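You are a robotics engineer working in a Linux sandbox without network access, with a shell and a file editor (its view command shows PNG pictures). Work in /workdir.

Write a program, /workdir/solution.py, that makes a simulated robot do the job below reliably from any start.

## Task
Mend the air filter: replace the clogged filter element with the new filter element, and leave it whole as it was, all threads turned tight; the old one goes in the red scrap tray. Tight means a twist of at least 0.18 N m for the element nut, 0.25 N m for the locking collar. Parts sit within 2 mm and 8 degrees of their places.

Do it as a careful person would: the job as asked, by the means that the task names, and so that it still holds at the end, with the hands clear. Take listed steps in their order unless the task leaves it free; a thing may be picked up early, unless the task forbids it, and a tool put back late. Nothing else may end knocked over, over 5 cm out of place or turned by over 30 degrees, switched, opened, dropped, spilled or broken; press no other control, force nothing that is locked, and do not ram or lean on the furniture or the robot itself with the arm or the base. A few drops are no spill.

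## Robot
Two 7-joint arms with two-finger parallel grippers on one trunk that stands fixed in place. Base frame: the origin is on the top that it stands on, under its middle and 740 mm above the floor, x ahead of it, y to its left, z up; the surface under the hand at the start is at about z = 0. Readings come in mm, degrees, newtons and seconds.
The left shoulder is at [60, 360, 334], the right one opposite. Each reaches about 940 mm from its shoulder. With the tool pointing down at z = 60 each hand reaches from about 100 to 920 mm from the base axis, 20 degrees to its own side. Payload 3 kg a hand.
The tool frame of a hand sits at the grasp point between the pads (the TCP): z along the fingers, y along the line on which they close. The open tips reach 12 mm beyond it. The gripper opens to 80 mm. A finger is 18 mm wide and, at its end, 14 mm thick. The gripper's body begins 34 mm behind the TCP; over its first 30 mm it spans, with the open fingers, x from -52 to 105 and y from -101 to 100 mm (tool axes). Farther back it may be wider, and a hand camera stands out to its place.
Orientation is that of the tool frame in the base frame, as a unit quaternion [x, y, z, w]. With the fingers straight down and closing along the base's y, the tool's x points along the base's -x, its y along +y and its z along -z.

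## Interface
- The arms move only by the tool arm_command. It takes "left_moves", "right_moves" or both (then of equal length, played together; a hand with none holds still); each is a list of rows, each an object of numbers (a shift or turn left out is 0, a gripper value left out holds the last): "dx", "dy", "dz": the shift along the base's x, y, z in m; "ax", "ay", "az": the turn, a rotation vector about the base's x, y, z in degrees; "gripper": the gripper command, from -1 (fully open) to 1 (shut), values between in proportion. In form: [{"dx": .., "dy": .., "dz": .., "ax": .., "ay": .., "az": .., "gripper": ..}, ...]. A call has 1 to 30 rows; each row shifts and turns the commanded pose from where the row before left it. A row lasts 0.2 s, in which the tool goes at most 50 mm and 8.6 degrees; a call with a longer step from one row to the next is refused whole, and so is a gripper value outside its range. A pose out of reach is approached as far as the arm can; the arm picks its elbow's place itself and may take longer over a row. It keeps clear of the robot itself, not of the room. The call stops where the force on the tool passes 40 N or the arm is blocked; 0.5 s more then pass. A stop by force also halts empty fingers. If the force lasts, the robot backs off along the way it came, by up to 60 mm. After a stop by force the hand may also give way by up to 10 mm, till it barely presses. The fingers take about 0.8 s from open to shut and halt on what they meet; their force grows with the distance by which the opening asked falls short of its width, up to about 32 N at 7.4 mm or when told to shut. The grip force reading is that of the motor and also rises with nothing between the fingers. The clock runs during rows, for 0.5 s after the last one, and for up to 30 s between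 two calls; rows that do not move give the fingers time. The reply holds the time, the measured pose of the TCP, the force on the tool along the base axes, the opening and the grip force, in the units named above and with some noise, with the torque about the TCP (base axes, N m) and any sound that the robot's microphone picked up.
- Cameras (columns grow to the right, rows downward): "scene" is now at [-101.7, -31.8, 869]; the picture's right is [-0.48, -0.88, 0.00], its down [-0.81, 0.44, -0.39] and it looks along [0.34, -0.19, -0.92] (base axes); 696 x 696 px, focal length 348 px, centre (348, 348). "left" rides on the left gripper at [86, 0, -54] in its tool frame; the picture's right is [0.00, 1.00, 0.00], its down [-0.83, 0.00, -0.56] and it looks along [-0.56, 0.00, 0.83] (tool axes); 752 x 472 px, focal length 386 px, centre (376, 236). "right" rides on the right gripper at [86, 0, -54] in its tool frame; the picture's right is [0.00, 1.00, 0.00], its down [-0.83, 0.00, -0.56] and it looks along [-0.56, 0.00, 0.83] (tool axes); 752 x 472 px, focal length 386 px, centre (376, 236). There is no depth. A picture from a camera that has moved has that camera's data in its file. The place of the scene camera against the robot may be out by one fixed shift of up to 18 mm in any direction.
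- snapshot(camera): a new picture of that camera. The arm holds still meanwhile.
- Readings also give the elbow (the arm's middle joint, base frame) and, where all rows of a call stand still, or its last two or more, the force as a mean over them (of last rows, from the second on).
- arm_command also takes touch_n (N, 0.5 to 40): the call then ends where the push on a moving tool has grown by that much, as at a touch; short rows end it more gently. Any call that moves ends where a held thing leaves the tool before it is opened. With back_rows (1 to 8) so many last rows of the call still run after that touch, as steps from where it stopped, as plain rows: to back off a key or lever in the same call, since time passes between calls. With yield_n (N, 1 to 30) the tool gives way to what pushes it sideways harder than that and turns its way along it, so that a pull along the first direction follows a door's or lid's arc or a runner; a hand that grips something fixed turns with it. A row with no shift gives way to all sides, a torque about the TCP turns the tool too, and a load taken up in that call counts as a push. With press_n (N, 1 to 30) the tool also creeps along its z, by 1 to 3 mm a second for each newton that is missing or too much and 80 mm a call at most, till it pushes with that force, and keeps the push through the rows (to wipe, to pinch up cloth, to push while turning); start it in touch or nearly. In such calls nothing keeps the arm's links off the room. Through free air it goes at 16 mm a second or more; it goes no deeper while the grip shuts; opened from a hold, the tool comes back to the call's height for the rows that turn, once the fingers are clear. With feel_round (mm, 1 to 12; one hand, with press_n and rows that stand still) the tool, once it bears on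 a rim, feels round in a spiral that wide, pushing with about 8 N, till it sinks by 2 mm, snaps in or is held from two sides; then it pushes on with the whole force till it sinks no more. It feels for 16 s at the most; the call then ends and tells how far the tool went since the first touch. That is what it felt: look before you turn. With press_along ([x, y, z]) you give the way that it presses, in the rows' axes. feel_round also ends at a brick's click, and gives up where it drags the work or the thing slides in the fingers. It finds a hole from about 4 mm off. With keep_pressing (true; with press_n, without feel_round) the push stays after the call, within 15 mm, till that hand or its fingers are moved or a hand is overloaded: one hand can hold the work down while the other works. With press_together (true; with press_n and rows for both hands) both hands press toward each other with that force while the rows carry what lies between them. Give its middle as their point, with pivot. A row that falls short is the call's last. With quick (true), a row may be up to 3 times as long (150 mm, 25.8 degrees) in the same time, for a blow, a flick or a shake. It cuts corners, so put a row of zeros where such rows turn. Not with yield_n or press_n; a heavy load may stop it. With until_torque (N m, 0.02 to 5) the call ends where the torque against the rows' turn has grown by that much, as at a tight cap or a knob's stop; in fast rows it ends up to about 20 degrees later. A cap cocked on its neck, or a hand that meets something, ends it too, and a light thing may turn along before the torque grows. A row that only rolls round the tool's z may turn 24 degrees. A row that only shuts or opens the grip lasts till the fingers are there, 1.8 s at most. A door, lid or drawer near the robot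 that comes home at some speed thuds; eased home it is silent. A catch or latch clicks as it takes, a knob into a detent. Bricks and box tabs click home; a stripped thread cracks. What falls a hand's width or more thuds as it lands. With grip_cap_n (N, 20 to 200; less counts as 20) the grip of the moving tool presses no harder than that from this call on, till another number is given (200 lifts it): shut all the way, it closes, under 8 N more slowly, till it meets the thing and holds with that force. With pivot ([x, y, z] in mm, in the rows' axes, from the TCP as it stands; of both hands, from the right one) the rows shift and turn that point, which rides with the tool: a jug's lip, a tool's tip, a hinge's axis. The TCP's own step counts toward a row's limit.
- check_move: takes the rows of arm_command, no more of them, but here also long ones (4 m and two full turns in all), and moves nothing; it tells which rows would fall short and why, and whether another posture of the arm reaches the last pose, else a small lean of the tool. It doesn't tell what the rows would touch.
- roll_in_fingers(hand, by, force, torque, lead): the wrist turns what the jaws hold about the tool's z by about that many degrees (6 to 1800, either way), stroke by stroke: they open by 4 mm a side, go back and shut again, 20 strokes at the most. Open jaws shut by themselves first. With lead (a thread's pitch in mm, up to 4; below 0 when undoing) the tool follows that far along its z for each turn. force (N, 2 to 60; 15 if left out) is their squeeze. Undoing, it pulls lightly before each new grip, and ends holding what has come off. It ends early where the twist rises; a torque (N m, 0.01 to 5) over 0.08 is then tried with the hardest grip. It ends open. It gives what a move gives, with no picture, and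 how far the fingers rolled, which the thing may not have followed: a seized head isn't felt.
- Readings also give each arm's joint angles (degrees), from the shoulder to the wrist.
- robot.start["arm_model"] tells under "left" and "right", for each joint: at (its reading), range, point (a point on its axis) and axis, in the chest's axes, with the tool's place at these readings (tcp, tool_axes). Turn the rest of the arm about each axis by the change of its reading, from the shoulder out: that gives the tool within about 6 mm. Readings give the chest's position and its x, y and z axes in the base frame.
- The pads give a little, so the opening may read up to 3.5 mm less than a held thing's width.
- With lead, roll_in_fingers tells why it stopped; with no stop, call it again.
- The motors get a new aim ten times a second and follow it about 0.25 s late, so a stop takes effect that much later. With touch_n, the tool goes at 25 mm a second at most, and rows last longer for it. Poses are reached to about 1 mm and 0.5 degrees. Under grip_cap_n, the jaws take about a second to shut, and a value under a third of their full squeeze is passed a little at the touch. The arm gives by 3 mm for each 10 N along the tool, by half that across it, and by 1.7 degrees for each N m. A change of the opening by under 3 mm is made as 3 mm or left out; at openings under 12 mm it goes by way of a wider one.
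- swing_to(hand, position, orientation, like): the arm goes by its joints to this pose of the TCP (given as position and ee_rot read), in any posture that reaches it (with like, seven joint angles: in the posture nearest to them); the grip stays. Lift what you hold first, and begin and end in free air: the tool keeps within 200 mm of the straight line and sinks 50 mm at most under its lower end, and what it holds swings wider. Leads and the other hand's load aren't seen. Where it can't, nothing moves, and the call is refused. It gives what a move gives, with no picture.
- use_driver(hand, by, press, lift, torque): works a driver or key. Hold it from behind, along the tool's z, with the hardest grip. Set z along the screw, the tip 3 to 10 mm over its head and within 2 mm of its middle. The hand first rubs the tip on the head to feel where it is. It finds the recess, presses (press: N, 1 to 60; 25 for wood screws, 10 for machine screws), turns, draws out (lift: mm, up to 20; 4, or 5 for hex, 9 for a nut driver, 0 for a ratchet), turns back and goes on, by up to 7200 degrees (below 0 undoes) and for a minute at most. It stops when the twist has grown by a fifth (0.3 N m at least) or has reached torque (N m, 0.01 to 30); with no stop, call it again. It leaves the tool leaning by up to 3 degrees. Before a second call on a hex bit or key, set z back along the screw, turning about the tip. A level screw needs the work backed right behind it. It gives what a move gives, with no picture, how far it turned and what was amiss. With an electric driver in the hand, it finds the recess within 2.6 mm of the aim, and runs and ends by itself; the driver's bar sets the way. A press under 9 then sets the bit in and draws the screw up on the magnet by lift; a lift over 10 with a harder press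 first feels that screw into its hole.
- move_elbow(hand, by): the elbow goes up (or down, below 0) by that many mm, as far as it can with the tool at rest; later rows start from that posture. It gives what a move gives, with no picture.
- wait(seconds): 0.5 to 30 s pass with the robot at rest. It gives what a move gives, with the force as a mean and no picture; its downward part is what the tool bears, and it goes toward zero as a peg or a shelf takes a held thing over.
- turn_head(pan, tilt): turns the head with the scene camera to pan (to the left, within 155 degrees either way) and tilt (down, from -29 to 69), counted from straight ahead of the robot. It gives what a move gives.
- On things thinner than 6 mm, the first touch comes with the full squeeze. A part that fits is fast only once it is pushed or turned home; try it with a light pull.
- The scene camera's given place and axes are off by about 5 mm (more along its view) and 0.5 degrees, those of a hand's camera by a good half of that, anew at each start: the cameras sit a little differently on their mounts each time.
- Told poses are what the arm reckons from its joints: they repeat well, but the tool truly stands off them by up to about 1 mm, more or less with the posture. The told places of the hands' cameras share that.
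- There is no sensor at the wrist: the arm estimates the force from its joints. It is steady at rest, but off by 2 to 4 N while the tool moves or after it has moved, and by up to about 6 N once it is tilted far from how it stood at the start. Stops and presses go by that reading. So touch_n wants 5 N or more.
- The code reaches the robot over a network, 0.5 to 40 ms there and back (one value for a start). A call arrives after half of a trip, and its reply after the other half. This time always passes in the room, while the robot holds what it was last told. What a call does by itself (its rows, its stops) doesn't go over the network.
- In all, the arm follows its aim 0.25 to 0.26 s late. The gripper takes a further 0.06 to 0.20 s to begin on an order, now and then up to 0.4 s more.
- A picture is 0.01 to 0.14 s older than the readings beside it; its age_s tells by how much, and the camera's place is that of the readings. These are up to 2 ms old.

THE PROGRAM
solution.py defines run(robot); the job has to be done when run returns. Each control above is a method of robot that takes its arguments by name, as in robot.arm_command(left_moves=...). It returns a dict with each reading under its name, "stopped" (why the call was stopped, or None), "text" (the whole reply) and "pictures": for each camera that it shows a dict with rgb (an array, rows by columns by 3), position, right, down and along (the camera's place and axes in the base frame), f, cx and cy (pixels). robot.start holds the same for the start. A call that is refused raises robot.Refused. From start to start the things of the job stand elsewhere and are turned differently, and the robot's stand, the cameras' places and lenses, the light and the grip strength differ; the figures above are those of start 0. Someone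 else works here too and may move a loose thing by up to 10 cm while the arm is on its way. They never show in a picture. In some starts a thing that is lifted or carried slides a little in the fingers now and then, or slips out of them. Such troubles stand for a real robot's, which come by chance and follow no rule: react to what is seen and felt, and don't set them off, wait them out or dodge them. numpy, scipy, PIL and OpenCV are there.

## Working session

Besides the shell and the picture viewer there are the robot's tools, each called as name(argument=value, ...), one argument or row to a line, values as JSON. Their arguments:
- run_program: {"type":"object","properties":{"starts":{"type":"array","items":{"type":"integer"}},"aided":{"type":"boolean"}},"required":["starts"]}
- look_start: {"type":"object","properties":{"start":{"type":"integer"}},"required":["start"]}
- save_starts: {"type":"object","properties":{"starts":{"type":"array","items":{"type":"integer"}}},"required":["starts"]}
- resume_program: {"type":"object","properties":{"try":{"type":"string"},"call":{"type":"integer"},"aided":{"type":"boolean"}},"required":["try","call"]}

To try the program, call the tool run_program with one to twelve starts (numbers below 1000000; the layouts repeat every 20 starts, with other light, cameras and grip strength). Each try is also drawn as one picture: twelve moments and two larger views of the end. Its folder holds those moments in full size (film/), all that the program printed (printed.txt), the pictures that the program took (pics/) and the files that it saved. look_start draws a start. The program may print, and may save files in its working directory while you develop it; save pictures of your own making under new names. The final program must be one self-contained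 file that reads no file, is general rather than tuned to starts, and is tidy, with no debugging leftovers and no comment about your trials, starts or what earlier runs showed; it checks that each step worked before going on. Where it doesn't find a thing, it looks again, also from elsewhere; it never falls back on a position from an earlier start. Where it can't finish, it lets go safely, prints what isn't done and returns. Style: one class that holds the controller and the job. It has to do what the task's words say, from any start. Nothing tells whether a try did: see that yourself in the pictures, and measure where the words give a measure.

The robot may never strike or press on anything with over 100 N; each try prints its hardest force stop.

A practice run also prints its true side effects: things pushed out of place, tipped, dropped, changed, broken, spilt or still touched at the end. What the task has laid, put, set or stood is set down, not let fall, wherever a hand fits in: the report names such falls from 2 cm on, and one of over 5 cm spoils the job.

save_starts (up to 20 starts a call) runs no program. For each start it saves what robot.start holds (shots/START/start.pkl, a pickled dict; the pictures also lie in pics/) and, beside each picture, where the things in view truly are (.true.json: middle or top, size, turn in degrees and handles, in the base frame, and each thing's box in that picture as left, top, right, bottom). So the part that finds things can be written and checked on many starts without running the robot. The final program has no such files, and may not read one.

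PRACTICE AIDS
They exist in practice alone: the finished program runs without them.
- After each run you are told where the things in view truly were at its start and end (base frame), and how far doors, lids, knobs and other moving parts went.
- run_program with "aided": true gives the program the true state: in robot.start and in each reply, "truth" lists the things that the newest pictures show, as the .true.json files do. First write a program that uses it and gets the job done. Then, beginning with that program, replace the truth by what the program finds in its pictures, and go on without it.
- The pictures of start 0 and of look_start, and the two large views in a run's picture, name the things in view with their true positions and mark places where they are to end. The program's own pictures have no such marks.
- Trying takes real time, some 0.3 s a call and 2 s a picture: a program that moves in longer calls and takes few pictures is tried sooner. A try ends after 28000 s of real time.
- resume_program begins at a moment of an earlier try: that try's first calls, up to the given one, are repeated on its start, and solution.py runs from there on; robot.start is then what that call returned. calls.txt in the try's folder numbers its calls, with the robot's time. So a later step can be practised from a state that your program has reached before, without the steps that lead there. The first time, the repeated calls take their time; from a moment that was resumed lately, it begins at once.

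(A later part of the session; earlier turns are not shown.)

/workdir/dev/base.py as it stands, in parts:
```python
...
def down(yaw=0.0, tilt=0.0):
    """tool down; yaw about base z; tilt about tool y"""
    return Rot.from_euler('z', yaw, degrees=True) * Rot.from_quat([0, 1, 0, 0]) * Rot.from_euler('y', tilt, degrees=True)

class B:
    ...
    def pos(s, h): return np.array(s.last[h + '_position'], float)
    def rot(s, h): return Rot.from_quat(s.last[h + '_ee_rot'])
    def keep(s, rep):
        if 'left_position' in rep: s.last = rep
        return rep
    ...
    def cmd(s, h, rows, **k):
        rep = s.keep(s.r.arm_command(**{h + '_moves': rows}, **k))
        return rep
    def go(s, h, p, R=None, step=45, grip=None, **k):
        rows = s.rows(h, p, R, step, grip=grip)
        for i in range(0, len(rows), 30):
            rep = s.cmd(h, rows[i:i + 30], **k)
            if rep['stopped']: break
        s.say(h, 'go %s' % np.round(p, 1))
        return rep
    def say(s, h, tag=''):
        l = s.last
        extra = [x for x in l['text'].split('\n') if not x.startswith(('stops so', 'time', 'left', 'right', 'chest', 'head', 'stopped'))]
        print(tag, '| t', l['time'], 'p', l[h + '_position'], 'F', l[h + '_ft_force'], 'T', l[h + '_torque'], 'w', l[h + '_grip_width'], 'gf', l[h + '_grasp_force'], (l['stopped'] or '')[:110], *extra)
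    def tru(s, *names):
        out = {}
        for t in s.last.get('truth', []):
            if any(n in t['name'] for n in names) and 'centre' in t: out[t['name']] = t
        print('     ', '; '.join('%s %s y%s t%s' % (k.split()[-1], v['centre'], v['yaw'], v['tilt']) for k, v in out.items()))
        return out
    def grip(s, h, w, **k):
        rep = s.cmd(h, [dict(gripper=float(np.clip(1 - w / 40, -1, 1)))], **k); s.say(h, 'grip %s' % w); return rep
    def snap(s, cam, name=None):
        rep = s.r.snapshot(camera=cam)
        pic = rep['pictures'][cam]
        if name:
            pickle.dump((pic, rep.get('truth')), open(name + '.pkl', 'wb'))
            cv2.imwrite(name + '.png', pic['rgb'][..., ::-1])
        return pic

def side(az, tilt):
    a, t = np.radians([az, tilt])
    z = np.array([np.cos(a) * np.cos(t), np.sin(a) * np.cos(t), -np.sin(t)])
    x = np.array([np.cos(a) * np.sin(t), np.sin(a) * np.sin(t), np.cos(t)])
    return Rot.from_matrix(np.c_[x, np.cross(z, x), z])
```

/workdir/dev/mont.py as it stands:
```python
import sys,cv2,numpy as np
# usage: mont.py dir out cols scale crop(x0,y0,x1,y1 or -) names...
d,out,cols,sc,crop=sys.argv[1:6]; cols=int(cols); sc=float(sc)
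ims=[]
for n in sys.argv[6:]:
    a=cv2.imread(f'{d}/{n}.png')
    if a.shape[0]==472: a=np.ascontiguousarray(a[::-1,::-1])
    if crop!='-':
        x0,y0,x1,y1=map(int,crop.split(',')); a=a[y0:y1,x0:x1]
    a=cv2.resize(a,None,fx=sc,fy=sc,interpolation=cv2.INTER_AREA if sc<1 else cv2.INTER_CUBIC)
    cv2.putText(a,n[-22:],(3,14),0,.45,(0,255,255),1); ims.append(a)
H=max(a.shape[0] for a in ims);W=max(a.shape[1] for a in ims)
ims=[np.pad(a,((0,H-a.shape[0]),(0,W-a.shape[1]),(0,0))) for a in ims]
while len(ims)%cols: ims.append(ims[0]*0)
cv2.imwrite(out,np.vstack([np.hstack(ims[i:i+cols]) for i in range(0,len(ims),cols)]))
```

```bash
cd /workdir; cat runs/010_start0/printed.txt | sed -E 's/stops so far.*//; s/ T \[[^]]*\]//; s/stopped in row/STOP/; s/\(left hand.*//' | cut -c1-400 | grep -vE "^go.* (190|168|166|148|146)\.?\]" ; tail -1 runs/010_start0/calls.txt
```

```text
{'stopped': None, 'text': 'left hand would fall short: row 1, 2, 3, 4, 5, 6 (row 1: the arm would meet the other arm; short by 22.0 mm and 0.0 degrees; no clear posture reaches the last pose from here)', 'left hand would fall short': 'row 1, 2, 3, 4, 5, 6 (row 1: the arm would meet the other arm; short by 22.0 mm and 0.0 degrees; no clear posture reaches the last pose from here)', 'truth': [{'name
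go [ 400 -450  400] | t 431.0 p [399.6, -451.2, 400.3] F [-2.0, 0.8, 0.3] w 80.0 gf 0.1 
left hand would fall short: row 5, 6 (row 5: the arm would meet the other arm; short by 28.0 mm and 0.0 degrees; no clear posture reaches the last pose from here)
go [277.5 -40.  168. ] | t 431.7 p [277.6, -40.1, 168.0] F [-0.3, -2.2, 1.2] w 23.0 gf 32.4 
go [277.5 -40.  166. ] | t 432.5 p [278.0, -39.2, 166.0] F [-1.1, -2.5, 0.7] w 23.0 gf 31.9 
go [277.5 -40.  156. ] | t 434.6 p [278.7, -40.6, 159.3] F [-1.0, -2.0, 0.4] w 23.0 gf 31.9 STOP 7 
      element [278.0, -40.0, 144.0] y-93.0 t1
go [277.5 -40.  168. ] | t 435.3 p [276.2, -40.2, 168.0] F [-1.6, -1.8, -2.2] w 23.0 gf 32.1 
go [278.5 -40.  168. ] | t 436.0 p [278.5, -39.7, 167.8] F [-2.9, -1.1, -0.8] w 23.0 gf 31.9 
go [278.5 -40.  166. ] | t 436.7 p [278.5, -39.9, 166.2] F [-1.1, -0.8, 0.3] w 23.0 gf 31.7 
go [278.5 -40.  156. ] | t 438.7 p [279.4, -39.7, 155.8] F [-0.7, -1.3, 1.1] w 23.0 gf 31.9 
      element [279.0, -39.0, 141.0] y-93.0 t1
go [278.5 -40.  168. ] | t 439.4 p [277.5, -40.3, 167.8] F [-0.4, -1.5, -1.0] w 23.0 gf 31.4 
go [281.5 -40.  168. ] | t 440.1 p [281.7, -39.7, 167.7] F [-0.6, -0.4, 0.2] w 23.0 gf 31.6 
go [281.5 -40.  166. ] | t 440.8 p [281.4, -40.1, 166.3] F [-1.5, -0.9, 0.6] w 23.0 gf 31.5 
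go [281.5 -40.  156. ] | t 442.8 p [281.2, -40.3, 159.2] F [0.1, -1.1, -1.3] w 23.0 gf 31.4 STOP 7 
      element [281.0, -40.0, 145.0] y-92.0 t0
go [281.5 -40.  168. ] | t 443.6 p [281.3, -40.0, 167.9] F [-1.4, -1.8, -0.6] w 23.0 gf 32.5 
go [282.5 -40.  168. ] | t 444.3 p [282.8, -39.7, 168.4] F [-1.9, -0.8, -1.0] w 23.0 gf 32.2 
go [282.5 -40.  166. ] | t 445.0 p [282.6, -39.9, 166.2] F [-1.2, -0.9, -0.1] w 23.0 gf 32.2 
go [282.5 -40.  156. ] | t 446.7 p [282.5, -40.0, 160.0] F [-1.6, -2.2, 1.0] w 23.0 gf 31.1 STOP 6 
      element [282.0, -39.0, 145.0] y-92.0 t0
go [282.5 -40.  168. ] | t 447.5 p [282.7, -39.9, 168.1] F [0.0, -1.3, -1.0] w 23.0 gf 32.0 
go [280. -40. 100.] | t 453.3 p [280.1, -40.7, 102.8] F [-0.3, -1.8, 1.6] w 23.0 gf 32.3 STOP 22 
      element [280.0, -40.0, 88.0] y-92.0 t0
grip 45 | t 454.3 p [280.1, -40.7, 102.7] F [-0.1, -1.8, 0.9] w 45.1 gf 0.1 
      element [280.0, -40.0, 88.0] y-92.0 t0
go [ 370.2 -120.1  190. ] | t 456.4 p [371.5, -120.2, 189.3] F [-1.8, -1.2, 0.2] w 45.1 gf 0.1 
go [ 370.2 -120.1   53.5] | t 457.8 p [370.0, -120.8, 53.6] F [-1.0, -2.4, -0.6] w 45.1 gf 0.0 
go [ 370.2 -120.1   13.5] | t 459.5 p [369.6, -119.7, 13.6] F [-0.9, -1.8, 1.8] w 45.1 gf 0.0 
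grip 0 | t 460.6 p [369.5, -119.7, 13.6] F [-1.3, -1.2, 1.7] w 18.6 gf 31.9 
      seal [369.0, -120.0, 4.0] y-90.0 t0
go [ 370.2 -120.1  190. ] | t 461.9 p [370.6, -119.1, 189.5] F [-1.5, -1.9, -1.2] w 18.6 gf 32.3 
go [277.5 -40.  148. ] | t 463.2 p [278.0, -40.4, 148.0] F [-0.7, -1.7, 0.5] w 18.6 gf 32.0 
go [277.5 -40.  146. ] | t 464.0 p [277.0, -40.0, 146.0] F [-0.3, -1.5, 0.3] w 18.6 gf 31.9 
go [277.5 -40.  136. ] | t 465.7 p [277.5, -40.1, 141.7] F [0.1, -1.5, 1.1] w 18.6 gf 32.3 STOP 6 
      seal [277.0, -40.0, 132.0] y-90.0 t0
go [277.5 -40.  148. ] | t 466.4 p [277.1, -40.8, 148.1] F [-0.9, -1.4, 0.3] w 18.6 gf 32.4 
go [278.5 -40.  148. ] | t 467.2 p [279.2, -39.9, 148.0] F [-0.9, -2.5, 0.5] w 18.6 gf 32.2 
go [278.5 -40.  146. ] | t 467.9 p [278.2, -39.8, 145.9] F [-1.2, -1.7, 0.8] w 18.6 gf 32.1 
go [278.5 -40.  136. ] | t 469.8 p [279.3, -39.5, 139.9] F [-1.4, -1.3, 0.0] w 21.8 gf 32.6 STOP 7 
      seal [279.0, -39.0, 130.0] y-90.0 t0
go [278.5 -40.  148. ] | t 470.6 p [277.7, -40.3, 148.6] F [-1.3, -1.3, -0.7] w 22.7 gf 31.8 
go [281.5 -40.  148. ] | t 471.3 p [281.1, -39.7, 147.8] F [-2.0, -1.0, 0.4] w 22.7 gf 31.7 
go [281.5 -40.  146. ] | t 472.0 p [281.9, -40.3, 145.8] F [-1.9, -1.9, 0.3] w 22.7 gf 32.2 
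go [281.5 -40.  136. ] | t 473.8 p [281.6, -40.2, 140.9] F [-1.2, -1.3, 1.2] w 23.0 gf 32.3 STOP 6 
      seal [282.0, -40.0, 131.0] y-90.0 t0
go [281.5 -40.  148. ] | t 474.5 p [281.0, -39.9, 148.2] F [-0.5, -2.2, -1.5] w 23.0 gf 31.8 
go [282.5 -40.  148. ] | t 475.2 p [282.9, -39.5, 148.2] F [-0.8, -1.8, 0.3] w 23.0 gf 31.9 
go [282.5 -40.  146. ] | t 475.9 p [282.3, -40.7, 146.0] F [-0.6, -2.2, -0.3] w 23.0 gf 31.6 
go [282.5 -40.  136. ] | t 477.4 p [282.2, -40.4, 141.3] F [-0.8, -1.6, 1.4] w 23.0 gf 31.9 STOP 5 
      seal [282.0, -40.0, 132.0] y-90.0 t1
go [282.5 -40.  148. ] | t 478.1 p [282.7, -39.5, 148.4] F [-1.2, -1.3, -1.5] w 23.0 gf 31.7 
go [280.  -40.  116.5] | t 480.2 p [279.6, -40.7, 140.0] F [-0.8, -0.9, 0.7] w 23.0 gf 32.1 STOP 4 
      seal [279.0, -41.0, 130.0] y-90.0 t1
grip 45 | t 481.1 p [279.6, -40.7, 139.9] F [-0.4, -1.2, -0.2] w 44.8 gf 0.0 
      seal [280.0, -40.0, 110.0] y-87.0 t0
go [369.9 -60.1 190. ] | t 483.5 p [370.5, -60.3, 190.1] F [-2.2, -1.4, 0.3] w 44.8 gf 0.1 
go [369.9 -60.1  53. ] | t 484.8 p [369.1, -60.9, 52.8] F [-0.7, -1.3, 0.9] w 44.8 gf 0.0 
go [369.9 -60.1  13. ] | t 486.3 p [370.4, -59.5, 13.8] F [-1.0, -1.3, 1.5] w 44.8 gf 0.0 
grip 0 | t 487.9 p [370.3, -59.3, 13.4] F [-0.9, -1.3, 1.1] w 29.4 gf 31.8 
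      disc [370.0, -59.0, 4.0] y-90.0 t0
go [369.9 -60.1 190. ] | t 489.3 p [370.0, -59.6, 189.6] F [-1.3, -1.6, -1.3] w 29.4 gf 31.8 
go [277.5 -40.  148. ] | t 490.4 p [277.2, -40.8, 147.4] F [0.2, -2.4, 0.6] w 29.4 gf 31.7 
go [277.5 -40.  146. ] | t 491.1 p [278.0, -40.0, 146.4] F [-0.2, -1.4, 0.7] w 29.4 gf 32.0 
go [277.5 -40.  136. ] | t 493.0 p [278.6, -40.0, 140.5] F [-0.7, -0.9, 1.1] w 29.4 gf 31.6 STOP 7 
      disc [279.0, -40.0, 131.0] y-90.0 t1
go [277.5 -40.  148. ] | t 493.7 p [275.9, -40.2, 147.7] F [-0.7, -1.7, -0.6] w 29.4 gf 31.9 
go [278.5 -40.  148. ] | t 494.5 p [279.1, -39.8, 148.1] F [-1.7, -1.8, 0.7] w 29.4 gf 32.0 
go [278.5 -40.  146. ] | t 495.2 p [279.0, -39.9, 146.0] F [-0.8, -1.9, 1.2] w 29.4 gf 32.0 
go [278.5 -40.  136. ] | t 497.4 p [279.0, -39.9, 139.9] F [0.3, -2.2, 1.1] w 29.4 gf 31.7 STOP 7 
      disc [279.0, -40.0, 131.0] y-90.0 t1
go [278.5 -40.  148. ] | t 498.1 p [276.8, -40.1, 147.9] F [-0.9, -1.4, -1.3] w 29.4 gf 31.6 
go [281.5 -40.  148. ] | t 498.9 p [282.1, -39.9, 147.7] F [-2.9, -2.2, 0.8] w 29.4 gf 32.0 
go [281.5 -40.  146. ] | t 499.6 p [282.0, -39.9, 145.4] F [-2.3, -2.0, 0.5] w 29.4 gf 31.9 
go [281.5 -40.  136. ] | t 501.6 p [280.7, -40.1, 139.2] F [-1.3, -1.3, 0.7] w 29.4 gf 32.2 STOP 7 
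      disc [281.0, -40.0, 130.0] y-90.0 t0
go [281.5 -40.  148. ] | t 502.5 p [281.7, -39.9, 148.2] F [-0.8, -0.8, -0.2] w 29.4 gf 32.4 
go [282.5 -40.  148. ] | t 503.2 p [282.5, -40.7, 148.3] F [-0.9, -2.0, 0.1] w 29.4 gf 32.0 
go [282.5 -40.  146. ] | t 504.0 p [282.9, -39.5, 145.9] F [-1.3, -2.8, -0.1] w 29.4 gf 31.9 
go [282.5 -40.  136. ] | t 505.5 p [282.7, -40.0, 141.2] F [-1.3, -2.2, 1.6] w 29.4 gf 32.1 STOP 5 
      disc [283.0, -40.0, 132.0] y-90.0 t1
go [282.5 -40.  148. ] | t 506.2 p [282.2, -39.7, 148.4] F [-0.2, -1.1, -0.8] w 29.4 gf 32.2 
go [280. -40. 124.] | t 509.1 p [280.1, -40.5, 127.3] F [-1.1, -2.0, 1.5] w 29.4 gf 32.0 STOP 8 
      disc [280.0, -41.0, 118.0] y-89.0 t1
grip 45 | t 510.1 p [280.1, -40.5, 127.3] F [-1.1, -1.9, 1.2] w 45.4 gf 0.1 
      disc [280.0, -40.0, 118.0] y-89.0 t0
go [368.5   0.  190. ] | t 513.5 p [368.3, -0.5, 189.9] F [-1.4, -1.6, -0.1] w 45.4 gf 0.0 
go [368.5   0.   54. ] | t 514.8 p [368.3, -0.1, 54.5] F [0.0, -1.3, 1.2] w 45.4 gf 0.1 
go [368.5   0.   14. ] | t 516.5 p [368.3, 0.1, 12.9] F [-0.9, -1.9, 0.0] w 45.4 gf 0.1 
grip 0 | t 518.4 p [368.1, -0.0, 13.1] F [-0.6, -1.2, 0.1] w 24.6 gf 32.2 
      nut [368.0, 0.0, 8.0] y-83.0 t0
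go [368.5   0.  190. ] | t 519.7 p [368.8, 0.4, 190.0] F [-0.8, -1.6, -1.4] w 24.6 gf 32.0 
go [280. -40. 150.] | t 522.3 p [280.2, -40.0, 150.3] F [0.0, -2.9, -0.5] w 24.6 gf 31.9 
go [280. -40. 132.] | t 524.6 p [280.2, -39.8, 140.5] F [0.0, -1.6, 1.3] w 24.3 gf 31.8 STOP 9 
      nut [280.0, -40.0, 135.0] y-6.0 t0
281 524.6 s snapshot
```

```bash
cd /workdir; cat dev/base.py > solution.py; cat >> solution.py <<'EOF'

def run(robot):
    b = B(robot)
    h = 'left'; r = 'right'
    robot.snapshot(camera=h)
    b.keep(robot.wait(seconds=0.5))
    for i in range(3):
        rep = b.keep(robot.roll_in_fingers(hand=h, by=1800, force=20, lead=1.25, torque=0.25)); b.say(h, 'roll'); b.tru('nut', 'baffle')
        print(rep[h + '_joint angles'], rep[h + '_ee_rot'], [k for k in rep if not k.startswith(('left_', 'right_'))])
        if 'rolled: 1800' not in rep['text']: break
    for tq in (0.25, 0.35, 0.45, 0.6, 0.8, 1.2):
        rep = b.keep(robot.roll_in_fingers(hand=h, by=180, force=30, lead=1.25, torque=tq)); b.say(h, 'roll %s' % tq); b.tru('nut', 'baffle')
EOF
```

```text
(no output)
```

resume_program(
  try="010_start0",
  call=281,
  aided=true,
)

```text
start 0: the program ran to its end; ended at 540 s after 9 calls; force stops 1, the hardest at 40 N; side effects: none; picture: runs/011_start0/film.png
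truly, at the start (base frame, mm): new filter element middle [292.0, -195.0, 18.0], turned 57.0 degrees; clear filter bowl middle [280.0, -40.0, 111.0], turned -90.0 degrees; slotted guard middle [280.0, -40.0, 100.0], turned -90.0 degrees; element nut middle [280.0, -40.0, 129.0], turned -90.0 degrees; locking collar middle [280.0, -40.0, 58.0], turned -90.0 degrees; scrap top [184.0, -244.0, 4.0], turned -109.0 degrees; filter leaflet middle [618.0, -143.0, 133.0], turned -92.0 degrees
truly, at the end (base frame, mm): swirl ring middle [280.0, -40.0, 66.0], turned -91.0 degrees; new filter element middle [292.0, -195.0, 18.0], turned 57.0 degrees; element seal middle [352.0, -89.0, 4.0], turned -47.0 degrees; baffle disc middle [368.0, -63.0, 4.0], turned -90.0 degrees; clear filter bowl middle [281.0, 139.0, 55.0], turned -90.0 degrees; slotted guard middle [280.0, 140.0, 44.0], turned -90.0 degrees; element nut middle [377.0, -7.0, 8.0], turned -82.0 degrees; locking collar middle [280.0, 139.0, 9.0], turned -81.0 degrees; clogged filter element middle [279.0, -39.0, 88.0], turned -99.0 degrees; scrap top [184.0, -244.0, 4.0], turned -109.0 degrees; red scrap tray middle [184.0, -244.0, 11.0], turned -109.0 degrees; filter leaflet middle [618.0, -143.0, 133.0], turned -92.0 degrees; exhaust ring middle [246.0, 341.0, 20.0], turned -90.0 degrees; fleece disc middle [322.0, 345.0, 30.0], turned -90.0 degrees; ribbed grip middle [398.0, 345.0, 54.0], turned -90.0 degrees
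roll | t 527.8 p [279.3, -39.7, 146.2] F [-1.2, -2.6, 1.2] T [0.22, -0.13, 0.05] w 0.0 gf 25.1 the jaws are shut, and hold nothing fingers rolled: 0.0 strokes: 0
      disc [368.0, -63.0, 4.0] y-90.0 t0; nut [377.0, -7.0, 8.0] y-82.0 t0
[25.2, 4.9, 35.3, 145.8, -5.3, 30.3, 20.1] [0.382, 0.924, -0.001, -0.001] ['stopped', 'text', 'time', 'chest position', 'chest axes', 'head pan, tilt', 'stops so far', 'fingers rolled', 'strokes', 'truth', 'pictures']
roll 0.25 | t 529.8 p [279.3, -39.7, 146.2] F [-1.3, -2.6, 1.2] T [0.21, -0.14, 0.05] w 0.0 gf 25.1 the jaws are shut, and hold nothing fingers rolled: 0.0 strokes: 0
      disc [368.0, -63.0, 4.0] y-90.0 t0; nut [377.0, -7.0, 8.0] y-82.0 t0
roll 0.35 | t 531.8 p [279.3, -39.7, 146.2] F [-1.3, -2.6, 1.2] T [0.2, -0.13, 0.05] w 0.0 gf 24.8 the jaws are shut, and hold nothing fingers rolled: 0.0 strokes: 0
      disc [368.0, -63.0, 4.0] y-90.0 t0; nut [377.0, -7.0, 8.0] y-82.0 t0
roll 0.45 | t 533.8 p [279.3, -39.7, 146.2] F [-1.2, -2.7, 1.1] T [0.22, -0.14, 0.04] w 0.0 gf 24.9 the jaws are shut, and hold nothing fingers rolled: 0.0 strokes: 0
      disc [368.0, -63.0, 4.0] y-90.0 t0; nut [377.0, -7.0, 8.0] y-82.0 t0
roll 0.6 | t 535.8 p [279.3, -39.7, 146.2] F [-1.3, -2.6, 1.3] T [0.22, -0.14, 0.05] w 0.0 gf 25.2 the jaws are shut, and hold nothing fingers rolled: 0.0 strokes: 0
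      disc [368.0, -63.0, 4.0] y-90.0 t0; nut [377.0, -7.0, 8.0] y-82.0 t0
roll 0.8 | t 537.8 p [279.3, -39.7, 146.1] F [-1.2, -2.7, 1.2] T [0.21, -0.12, 0.04] w 0.0 gf 25.3 the jaws are shut, and hold nothing fingers rolled: 0.0 strokes: 0
      disc [368.0, -63.0, 4.0] y-90.0 t0; nut [377.0, -7.0, 8.0] y-82.0 t0
roll 1.2 | t 539.9 p [279.3, -39.7, 146.2] F [-1.2, -2.7, 1.3] T [0.22, -0.14, 0.05] w 0.0 gf 24.9 the jaws are shut, and hold nothing fingers rolled: 0.0 strokes: 0
      disc [368.0, -63.0, 4.0] y-90.0 t0; nut [377.0, -7.0, 8.0] y-82.0 t0
```

```bash
cd /workdir; cat dev/base.py > solution.py; cat >> solution.py <<'EOF'

def run(robot):
    b = B(robot)
    np.set_printoptions(precision=2, suppress=True)
    h = 'left'; r = 'right'
    b.go(r, [330, -480, 520], down(-20)); print(b.last['right_joint angles'], b.last['right_elbow'])
    cp = b.pos(h); cR = b.rot(h)
    def rel(p, R=None, step=45, tag='', **k):
        nonlocal cp, cR
        d = np.array(p, float) - cp
        rv = np.zeros(3) if R is None else (R * cR.inv()).as_rotvec(degrees=True)
        n = int(max(1, np.ceil(np.linalg.norm(d) / step), np.ceil(np.linalg.norm(rv) / 8)))
        row = dict(dx=d[0] / n / 1e3, dy=d[1] / n / 1e3, dz=d[2] / n / 1e3, ax=rv[0] / n, ay=rv[1] / n, az=rv[2] / n)
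        b.cmd(h, [row] * n, **k)
        cp = np.array(p, float); cR = R or cR
        print(tag, cp, b.pos(h) - cp, (b.rot(h) * cR.inv()).as_rotvec(degrees=True), b.last['left_ft_force'], b.last['stopped'] or '')
    rel([280, -40, 300], down(-45))
    rel([280, -40, 250]); rel([280, -40, 250]); rel([280, -40, 250])
    for i in range(5): rel([280, -40, 248 - 2 * i])
    for i in range(6): rel([280.4 + .4 * i, -40, 240])
    for i in range(4): rel([282 - .5 * i, -40, 240])
    rel([280, -40, 220], step=2); rel([280, -40, 200], step=2, touch_n=6); rel([280, -40, 200])
    rel([300, 100, 200]); rel([280, -40, 200]); rel([300, -140, 200]); rel([280, -40, 200])
    rel([280, -40, 300])
    rel([260, 120, 300], down(-135)); b.snap(h, 'm0')
    rel([240, 0, 300], down(-180)); b.snap(h, 'm1')
    rel([220, 0, 350], down(-180, -25)); b.snap(h, 'm2')
    b.snap('scene', 'sc')
EOF
```

```text
(no output)
```

run_program(
  starts=[0],
  aided=true,
)

```text
start 0: the program ran to its end; ended at 35 s after 35 calls; force stops 0; side effects: none; picture: runs/012_start0/film.png
truly, at the start (base frame, mm): new filter element middle [292.0, -195.0, 18.0], turned 57.0 degrees; clear filter bowl middle [280.0, -40.0, 111.0], turned -90.0 degrees; slotted guard middle [280.0, -40.0, 100.0], turned -90.0 degrees; element nut middle [280.0, -40.0, 129.0], turned -90.0 degrees; locking collar middle [280.0, -40.0, 58.0], turned -90.0 degrees; scrap top [184.0, -244.0, 4.0], turned -109.0 degrees; filter leaflet middle [618.0, -143.0, 133.0], turned -92.0 degrees
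truly, at the end (base frame, mm): new filter element middle [292.0, -195.0, 18.0], turned 57.0 degrees; clear filter bowl middle [280.0, -40.0, 111.0], turned -90.0 degrees; slotted guard middle [280.0, -40.0, 100.0], turned -90.0 degrees; element nut middle [280.0, -40.0, 129.0], turned -90.0 degrees; locking collar middle [280.0, -40.0, 58.0], turned -90.0 degrees; scrap top [184.0, -244.0, 4.0], turned -109.0 degrees; red scrap tray middle [184.0, -244.0, 11.0], turned -109.0 degrees
go [ 330 -480  520] | t 1.6 p [329.0, -480.2, 519.8] F [0.7, -1.1, 0.2] T [0.32, 0.19, 0.06] w 80.0 gf 0.0 
[-25.7, -46.0, 0.9, 131.3, 0.8, 94.5, -4.7] [-92.9, -285.1, 613.1]
 [280. -40. 300.] [-0.5 -0.5  0. ] [ 0.02 -0.26 -0.18] [0.4, -2.7, 0.8] 
 [280. -40. 250.] [ 0.2 -0.1 -0.1] [ 0.11 -0.04 -0.03] [-0.1, -1.1, 1.5] 
 [280. -40. 250.] [ 0.3  0.  -0.2] [ 0.11 -0.04 -0.03] [-0.7, -1.1, 0.6] 
 [280. -40. 250.] [ 0.2 -0.1 -0.1] [ 0.11 -0.04 -0.03] [-0.7, -1.1, 0.6] 
 [280. -40. 248.] [ 0.4 -0.3 -0.3] [ 0.11 -0.04 -0.03] [-0.7, -1.7, 0.6] 
 [280. -40. 246.] [ 0.2 -0.3  0.5] [ 0.11 -0.04 -0.03] [-0.9, -1.4, 0.9] 
 [280. -40. 244.] [ 0.5 -0.2  0.2] [ 0.11 -0.04 -0.03] [-1.6, -2.6, 0.9] 
 [280. -40. 242.] [0.4 0.1 0.4] [ 0.11 -0.04 -0.03] [-1.5, -2.5, 0.9] 
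 [280. -40. 240.] [ 0.4 -0.1  0.4] [ 0.11 -0.04 -0.03] [-1.3, -2.0, 1.2] 
 [280.4 -40.  240. ] [ 0.  -0.1  0.4] [ 0.11 -0.04 -0.03] [-1.4, -2.1, 1.2] 
 [280.8 -40.  240. ] [-0.4 -0.1  0.4] [ 0.11 -0.04 -0.03] [-1.3, -2.1, 1.1] 
 [281.2 -40.  240. ] [ 0.2 -0.8  0.4] [ 0.11 -0.04 -0.03] [-1.1, -1.6, 0.6] 
 [281.6 -40.  240. ] [-0.2 -0.8  0.4] [ 0.11 -0.04 -0.03] [-1.2, -1.7, 0.5] 
 [282. -40. 240.] [ 0.2 -0.3  0.2] [ 0.11 -0.04 -0.03] [-1.1, -2.2, 0.0] 
 [282.4 -40.  240. ] [-0.5 -0.4  0.3] [ 0.11 -0.04 -0.03] [-0.5, -2.1, 0.2] 
 [282. -40. 240.] [-0.1 -0.4  0.3] [ 0.11 -0.04 -0.03] [-0.5, -2.1, 0.2] 
 [281.5 -40.  240. ] [ 0.4 -0.4  0.3] [ 0.11 -0.04 -0.03] [-0.5, -2.1, 0.2] 
 [281. -40. 240.] [0.3 0.  0.5] [ 0.11 -0.04 -0.03] [0.0, -2.5, -0.2] 
 [280.5 -40.  240. ] [0.8 0.  0.5] [ 0.11 -0.04 -0.03] [-0.1, -2.5, -0.2] 
 [280. -40. 220.] [ 0.5 -0.5  0.1] [ 0.11 -0.04 -0.03] [-0.4, -3.0, 1.3] 
 [280. -40. 200.] [ 0.6 -1.   0.3] [ 0.11 -0.04 -0.03] [-0.2, -1.9, 0.7] 
 [280. -40. 200.] [ 0.6 -1.   0.5] [ 0.11 -0.04 -0.03] [-0.2, -1.9, 0.7] 
 [300. 100. 200.] [ 0.2 -0.6  0.1] [-0.19 -0.17 -0.03] [-1.0, -2.6, 1.4] 
 [280. -40. 200.] [ 0.3 -0.7 -0.3] [ 0.21 -0.09 -0.03] [-0.8, -1.1, 0.0] 
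 [ 300. -140.  200.] [ 1.  -0.6  0.4] [ 0.32 -0.13 -0.03] [-1.5, -1.5, 0.5] 
 [280. -40. 200.] [0.3 0.3 0.2] [-0.19 -0.17  0.08] [-2.0, -2.7, 0.5] 
 [280. -40. 300.] [ 0.5 -0.5  1. ] [ 0.06 -0.15 -0.03] [-1.8, -2.5, -0.9] 
 [260. 120. 300.] [ 0.5 -0.2 -0.2] [-0.11 -0.04 -0.23] [0.0, -2.9, 0.2] 
 [240.   0. 300.] [-0.1 -1.4 -0.1] [ 0.23  0.23 -0.34] [-1.6, -1.3, -0.2] 
 [220.   0. 350.] [ 0.1 -1.3  0.1] [ 0.06  0.07 -0.25] [-0.6, -2.2, -1.1]
```

```bash
cd /workdir; python3 dev/mont.py runs/012_start0 pics/a.png 2 0.75 - m0 m1 m2 sc
```

```text
(no output)
```

View /workdir/pics/a.png

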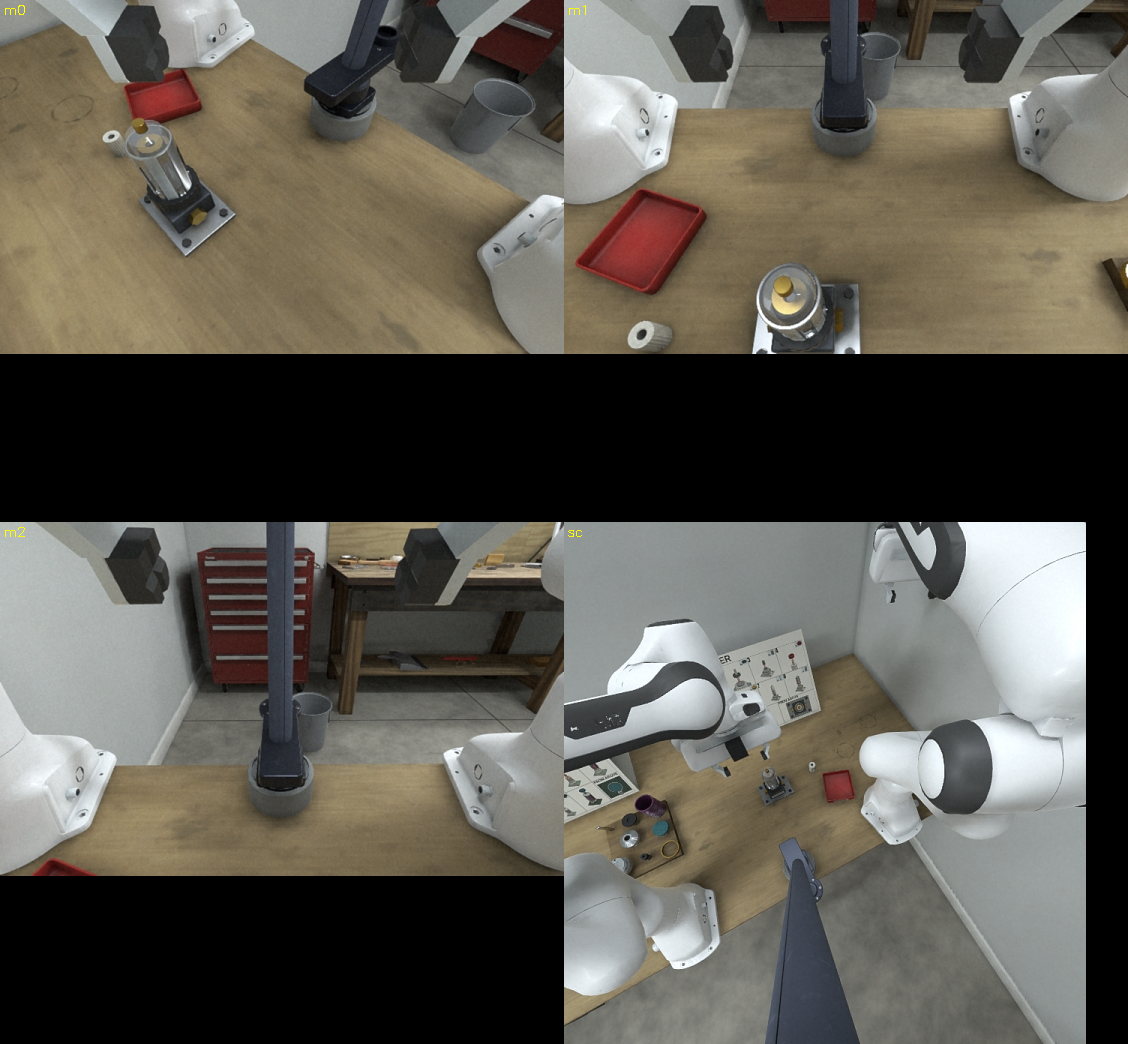

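```bash
cd /workdir; cat > dev/ortho.py <<'EOF'
import pickle,cv2,numpy as np,sys
def ortho(p,z=0,x0=-150,x1=850,y0=-750,y1=550,res=2.5):
    X,Y=np.meshgrid(np.arange(x1,x0,-res),np.arange(y1,y0,-res),indexing='ij')
    D=np.stack([X,Y,np.full_like(X,z)],-1)-p['position']
    d=D@p['along']
    u=p['cx']+p['f']*(D@p['right'])/d-.5; v=p['cy']+p['f']*(D@p['down'])/d-.5
    o=cv2.remap(np.ascontiguousarray(p['rgb'][...,::-1]),u.astype('f4'),v.astype('f4'),cv2.INTER_CUBIC)
    return o
if __name__=='__main__':
    ims=[]
    for s in map(int,sys.argv[1:]):
        d=pickle.load(open(f'shots/{s}/start.pkl','rb'))
        o=ortho(d['pictures']['scene'])
        for x in range(-100,851,100):
            for y in range(-700,551,100):
                cv2.circle(o,(int((550-y)/2.5),int((850-x)/2.5)),1 if (x or y) else 3,(0,255,0),-1)
        cv2.putText(o,str(s),(3,14),0,.5,(0,255,255),1)
        ims.append(o)
    cv2.imwrite('pics/a.png',np.vstack([np.hstack(ims[i:i+3]) for i in range(0,len(ims),3)]))
EOF
python3 dev/ortho.py 0 2 3 6 7 12 13 15 19
```

```text
(no output)
```

View /workdir/pics/a.png

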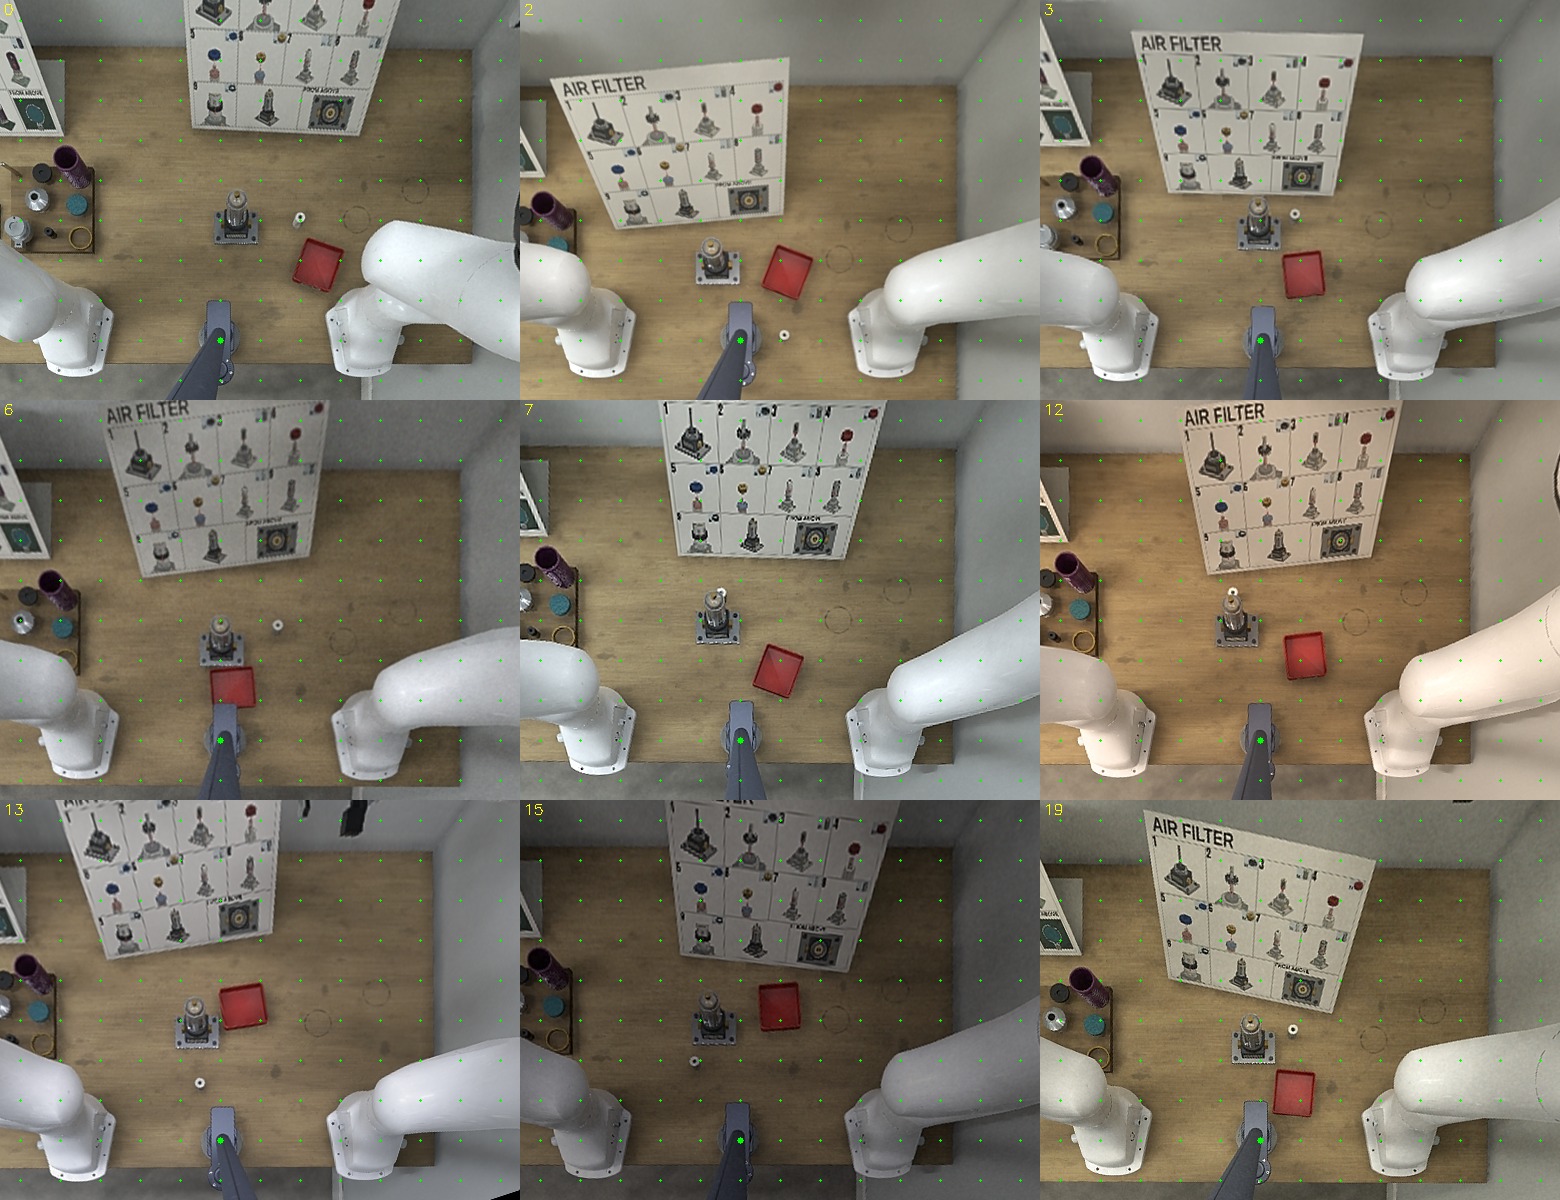

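```bash
cd /workdir; cat dev/base.py > solution.py; cat >> solution.py <<'EOF'

def run(robot):
    b = B(robot)
    h = 'left'
    C = np.array([t['centre'] for t in robot.start['truth'] if t['name'] == 'locking collar'][0])
    b.go('right', [430, -360, 600], down(0)); print(b.last['right_joint angles'], b.last['right_elbow'])
    b.go(h, [C[0] + 40, C[1] + 100, 330], down(-90))
    R = side(-95, 14)
    rep = b.keep(robot.swing_to(hand=h, position=[C[0] + 5, C[1] + 60, 200], orientation=list(R.as_quat()), like=[20, 35, 10, 150, 115, 75, -10]))
    print(b.last['left_joint angles'], b.last['left_elbow'])
    def at(az, d, z=59):
        a = np.radians(az)
        return [C[0] - d * np.cos(a), C[1] - d * np.sin(a), z]
    b.go(h, at(-95, 60), side(-95, 14))
    b.go(h, at(-95, 2), side(-95, 14), step=10)
    print(b.last['left_joint angles'], b.last['left_elbow'])
    print(robot.check_move(left_moves=[dict(az=5)] * 12)['text'])
    print(robot.check_move(left_moves=[dict(az=-5)] * 12)['text'])
    b.go(h, at(-75, 2), side(-75, 14), step=10)
    robot.snapshot(camera=h)
    b.grip(h, 0)
    def T():
        b.keep(robot.wait(seconds=0.5))
        l = b.last; z = b.rot(h).apply([0, 0, 1])
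        y = [t['yaw'] for t in l['truth'] if 'collar' in t['name']]
        print('az %.1f' % np.degrees(np.arctan2(z[1], z[0])), l[h + '_torque'], l[h + '_ft_force'], y, l.get('heard', ''))
    T()
    for i in range(16):
        piv = C - b.pos(h); piv[2] = 0
        b.cmd(h, [dict(az=-1)] * 2, pivot=list(piv))
        if b.last['stopped'] or 'heard' in b.last: b.say(h)
        T()
    b.grip(h, 80); T()
EOF
```

```text
(no output)
```

run_program(
  starts=[0,2],
  aided=true,
)

```text
start 0: the program ran to its end; ended at 49 s after 45 calls; force stops 0; side effects: none; picture: runs/013_start0/film.png
truly, at the start (base frame, mm): new filter element middle [292.0, -195.0, 18.0], turned 57.0 degrees; clear filter bowl middle [280.0, -40.0, 111.0], turned -90.0 degrees; slotted guard middle [280.0, -40.0, 100.0], turned -90.0 degrees; element nut middle [280.0, -40.0, 129.0], turned -90.0 degrees; locking collar middle [280.0, -40.0, 58.0], turned -90.0 degrees; scrap top [184.0, -244.0, 4.0], turned -109.0 degrees; filter leaflet middle [618.0, -143.0, 133.0], turned -92.0 degrees
truly, at the end (base frame, mm): swirl ring middle [280.0, -40.0, 65.0], turned -90.0 degrees; new filter element middle [292.0, -195.0, 18.0], turned 57.0 degrees; baffle disc middle [280.0, -40.0, 118.0], turned -90.0 degrees; clear filter bowl middle [280.0, -40.0, 110.0], turned -90.0 degrees; slotted guard middle [280.0, -40.0, 100.0], turned -90.0 degrees; element nut middle [280.0, -40.0, 129.0], turned -90.0 degrees; locking collar middle [280.0, -40.0, 58.0], turned -114.0 degrees; clogged filter element middle [280.0, -40.0, 88.0], turned -90.0 degrees; scrap top [184.0, -244.0, 4.0], turned -109.0 degrees; red scrap tray middle [184.0, -244.0, 11.0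], turned -109.0 degrees; filter leaflet middle [618.0, -143.0, 133.0], turned -92.0 degrees; exhaust ring middle [246.0, 341.0, 20.0], turned -90.0 degrees; fleece disc middle [322.0, 345.0, 30.0], turned -90.0 degrees; ribbed grip middle [398.0, 345.0, 54.0], turned -90.0 degrees; chuck middle [254.0, 410.0, 30.0], turned -90.0 degrees
go [ 430 -360  600] | t 2.0 p [428.9, -359.9, 600.0] F [-1.1, -2.0, 0.0] T [0.29, -0.18, 0.1] w 80.0 gf 0.0 
[-14.8, -29.4, 9.7, 107.4, 4.8, 101.5, -5.2] [-17.8, -325.0, 649.1]
go [320.  60. 330.] | t 4.9 p [319.6, 59.7, 330.2] F [0.5, -2.4, 0.8] T [0.41, 0.0, 0.01] w 80.0 gf 0.1 
[46.6, -6.6, -10.0, 165.0, 114.8, 64.8, 19.7] [101.1, 337.9, 656.9]
go [285.2  19.8  59. ] | t 9.7 p [285.0, 19.8, 58.5] F [-3.2, -2.1, 2.0] T [0.34, -0.15, 0.4] w 80.0 gf 0.0 
go [280.2 -38.   59. ] | t 11.4 p [280.7, -38.2, 59.4] F [-2.8, -0.7, 0.8] T [0.29, 0.04, 0.35] w 80.0 gf 0.1 
[47.0, 27.7, -3.3, 149.8, 128.2, 75.4, 2.9] [212.9, 202.1, 574.9]
every row is in reach
every row is in reach
go [279.5 -38.1  59. ] | t 12.6 p [279.8, -38.2, 59.1] F [-3.0, -1.0, 1.3] T [0.22, -0.04, 0.36] w 80.0 gf 0.0 
grip 0 | t 14.3 p [279.8, -38.2, 58.9] F [-3.4, -0.5, 3.4] T [-0.01, -0.02, 0.18] w 57.9 gf 32.0 
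az -74.6 [0.46, 0.01, 0.45] [-3.9, 0.1, 5.6] [-90.0] 
az -76.3 [0.41, -0.1, 0.58] [-1.8, -2.1, 4.0] [-91.0] 
az -78.2 [0.41, 0.04, 0.35] [-0.6, -1.1, 3.0] [-93.0] 
az -80.1 [0.33, -0.05, 0.63] [-1.7, -2.5, 4.2] [-95.0] 
az -82.1 [0.15, -0.04, 0.68] [1.2, -4.3, 1.5] [-97.0] 
az -84.1 [0.46, -0.01, 0.57] [-1.9, -1.4, 4.3] [-99.0] 
az -85.9 [0.26, 0.05, 0.56] [-1.1, -1.7, 3.9] [-100.0] 
az -87.9 [0.15, -0.16, 0.86] [-1.6, -4.4, 3.4] [-102.0] 
az -89.6 [0.03, 0.07, 0.67] [-0.1, -4.4, 0.7] [-104.0] 
az -91.6 [0.32, 0.02, 0.73] [0.7, -4.6, 0.6] [-105.0] 
az -93.3 [0.11, -0.03, 1.16] [-2.8, -3.0, 2.0] [-107.0] 
az -95.2 [0.12, -0.18, 1.23] [-1.8, -2.9, 0.9] [-108.0] 
az -97.2 [0.13, -0.05, 1.37] [-5.0, -3.7, 0.6] [-109.0] 
az -98.9 [0.5, -0.17, 1.12] [-1.8, -3.2, 1.7] [-110.0] 
az -101.0 [0.11, -0.17, 1.2] [-1.9, -3.0, 3.7] [-112.0] 
az -103.0 [0.35, -0.12, 1.24] [-5.1, 0.5, 1.8] [-113.0] 
az -104.7 [0.1, -0.07, 1.72] [-2.2, -1.4, 0.4] [-114.0] 
grip 80 | t 47.7 p [280.5, -38.0, 58.9] F [-2.0, -1.8, 1.4] T [0.31, -0.12, 0.11] w 79.7 gf 0.1 
az -106.7 [0.31, -0.12, 0.11] [-2.1, -1.8, 1.4] [-114.0]

start 2: the program crashed; ended at 5 s after 3 calls; force stops 0; side effects: none; picture: runs/013_start2/film.png
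truly, at the start (base frame, mm): new filter element middle [9.0, -104.0, 18.0], turned 151.0 degrees; clear filter bowl middle [180.0, 60.0, 111.0], turned -90.0 degrees; slotted guard middle [180.0, 60.0, 100.0], turned -90.0 degrees; element nut middle [180.0, 60.0, 129.0], turned -90.0 degrees; locking collar middle [180.0, 60.0, 58.0], turned -90.0 degrees; scrap top [167.0, -113.0, 4.0], turned 69.0 degrees; filter leaflet middle [391.0, 114.0, 133.0], turned -85.0 degrees
truly, at the end (base frame, mm): new filter element middle [9.0, -104.0, 18.0], turned 151.0 degrees; clear filter bowl middle [180.0, 60.0, 111.0], turned -90.0 degrees; slotted guard middle [180.0, 60.0, 100.0], turned -90.0 degrees; element nut middle [180.0, 60.0, 129.0], turned -90.0 degrees; locking collar middle [180.0, 60.0, 58.0], turned -90.0 degrees; scrap top [167.0, -113.0, 4.0], turned 69.0 degrees; filter leaflet middle [391.0, 114.0, 133.0], turned -85.0 degrees; fleece disc middle [222.0, 445.0, 30.0], turned -90.0 degrees; red scrap tray middle [167.0, -113.0, 11.0], turned 69.0 degrees
go [ 430 -360  600] | t 2.0 p [429.8, -359.7, 599.3] F [-1.2, -0.1, -0.8] T [0.1, 0.05, -0.07] w 80.0 gf 0.0 
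[9.5, -28.9, -6.3, 107.5, -3.0, 101.2, 3.4] [-19.0, -381.9, 650.1]
go [220. 160. 330.] | t 4.9 p [219.1, 160.2, 329.9] F [0.1, 1.3, 1.1] T [-0.06, -0.16, -0.03] w 80.0 gf 0.0 
Traceback (most recent call last):
  File "solution.py", line 66, in run
    rep = b.keep(robot.swing_to(hand=h, position=[C[0] + 5, C[1] + 60, 200], orientation=list(R.as_quat()), like=[20, 35, 10, 150, 115, 75, -10]))
                 ~~~~~~~~~~~~~~^^^^^^^^^^^^^^^^^^^^^^^^^^^^^^^^^^^^^^^^^^^^^^^^^^^^^^^^^^^^^^^^^^^^^^^^^^^^^^^^^^^^^^^^^^^^^^^^^^^^^^^^^^^^^^^^^^
Refused: it found no way there; nothing moved
```

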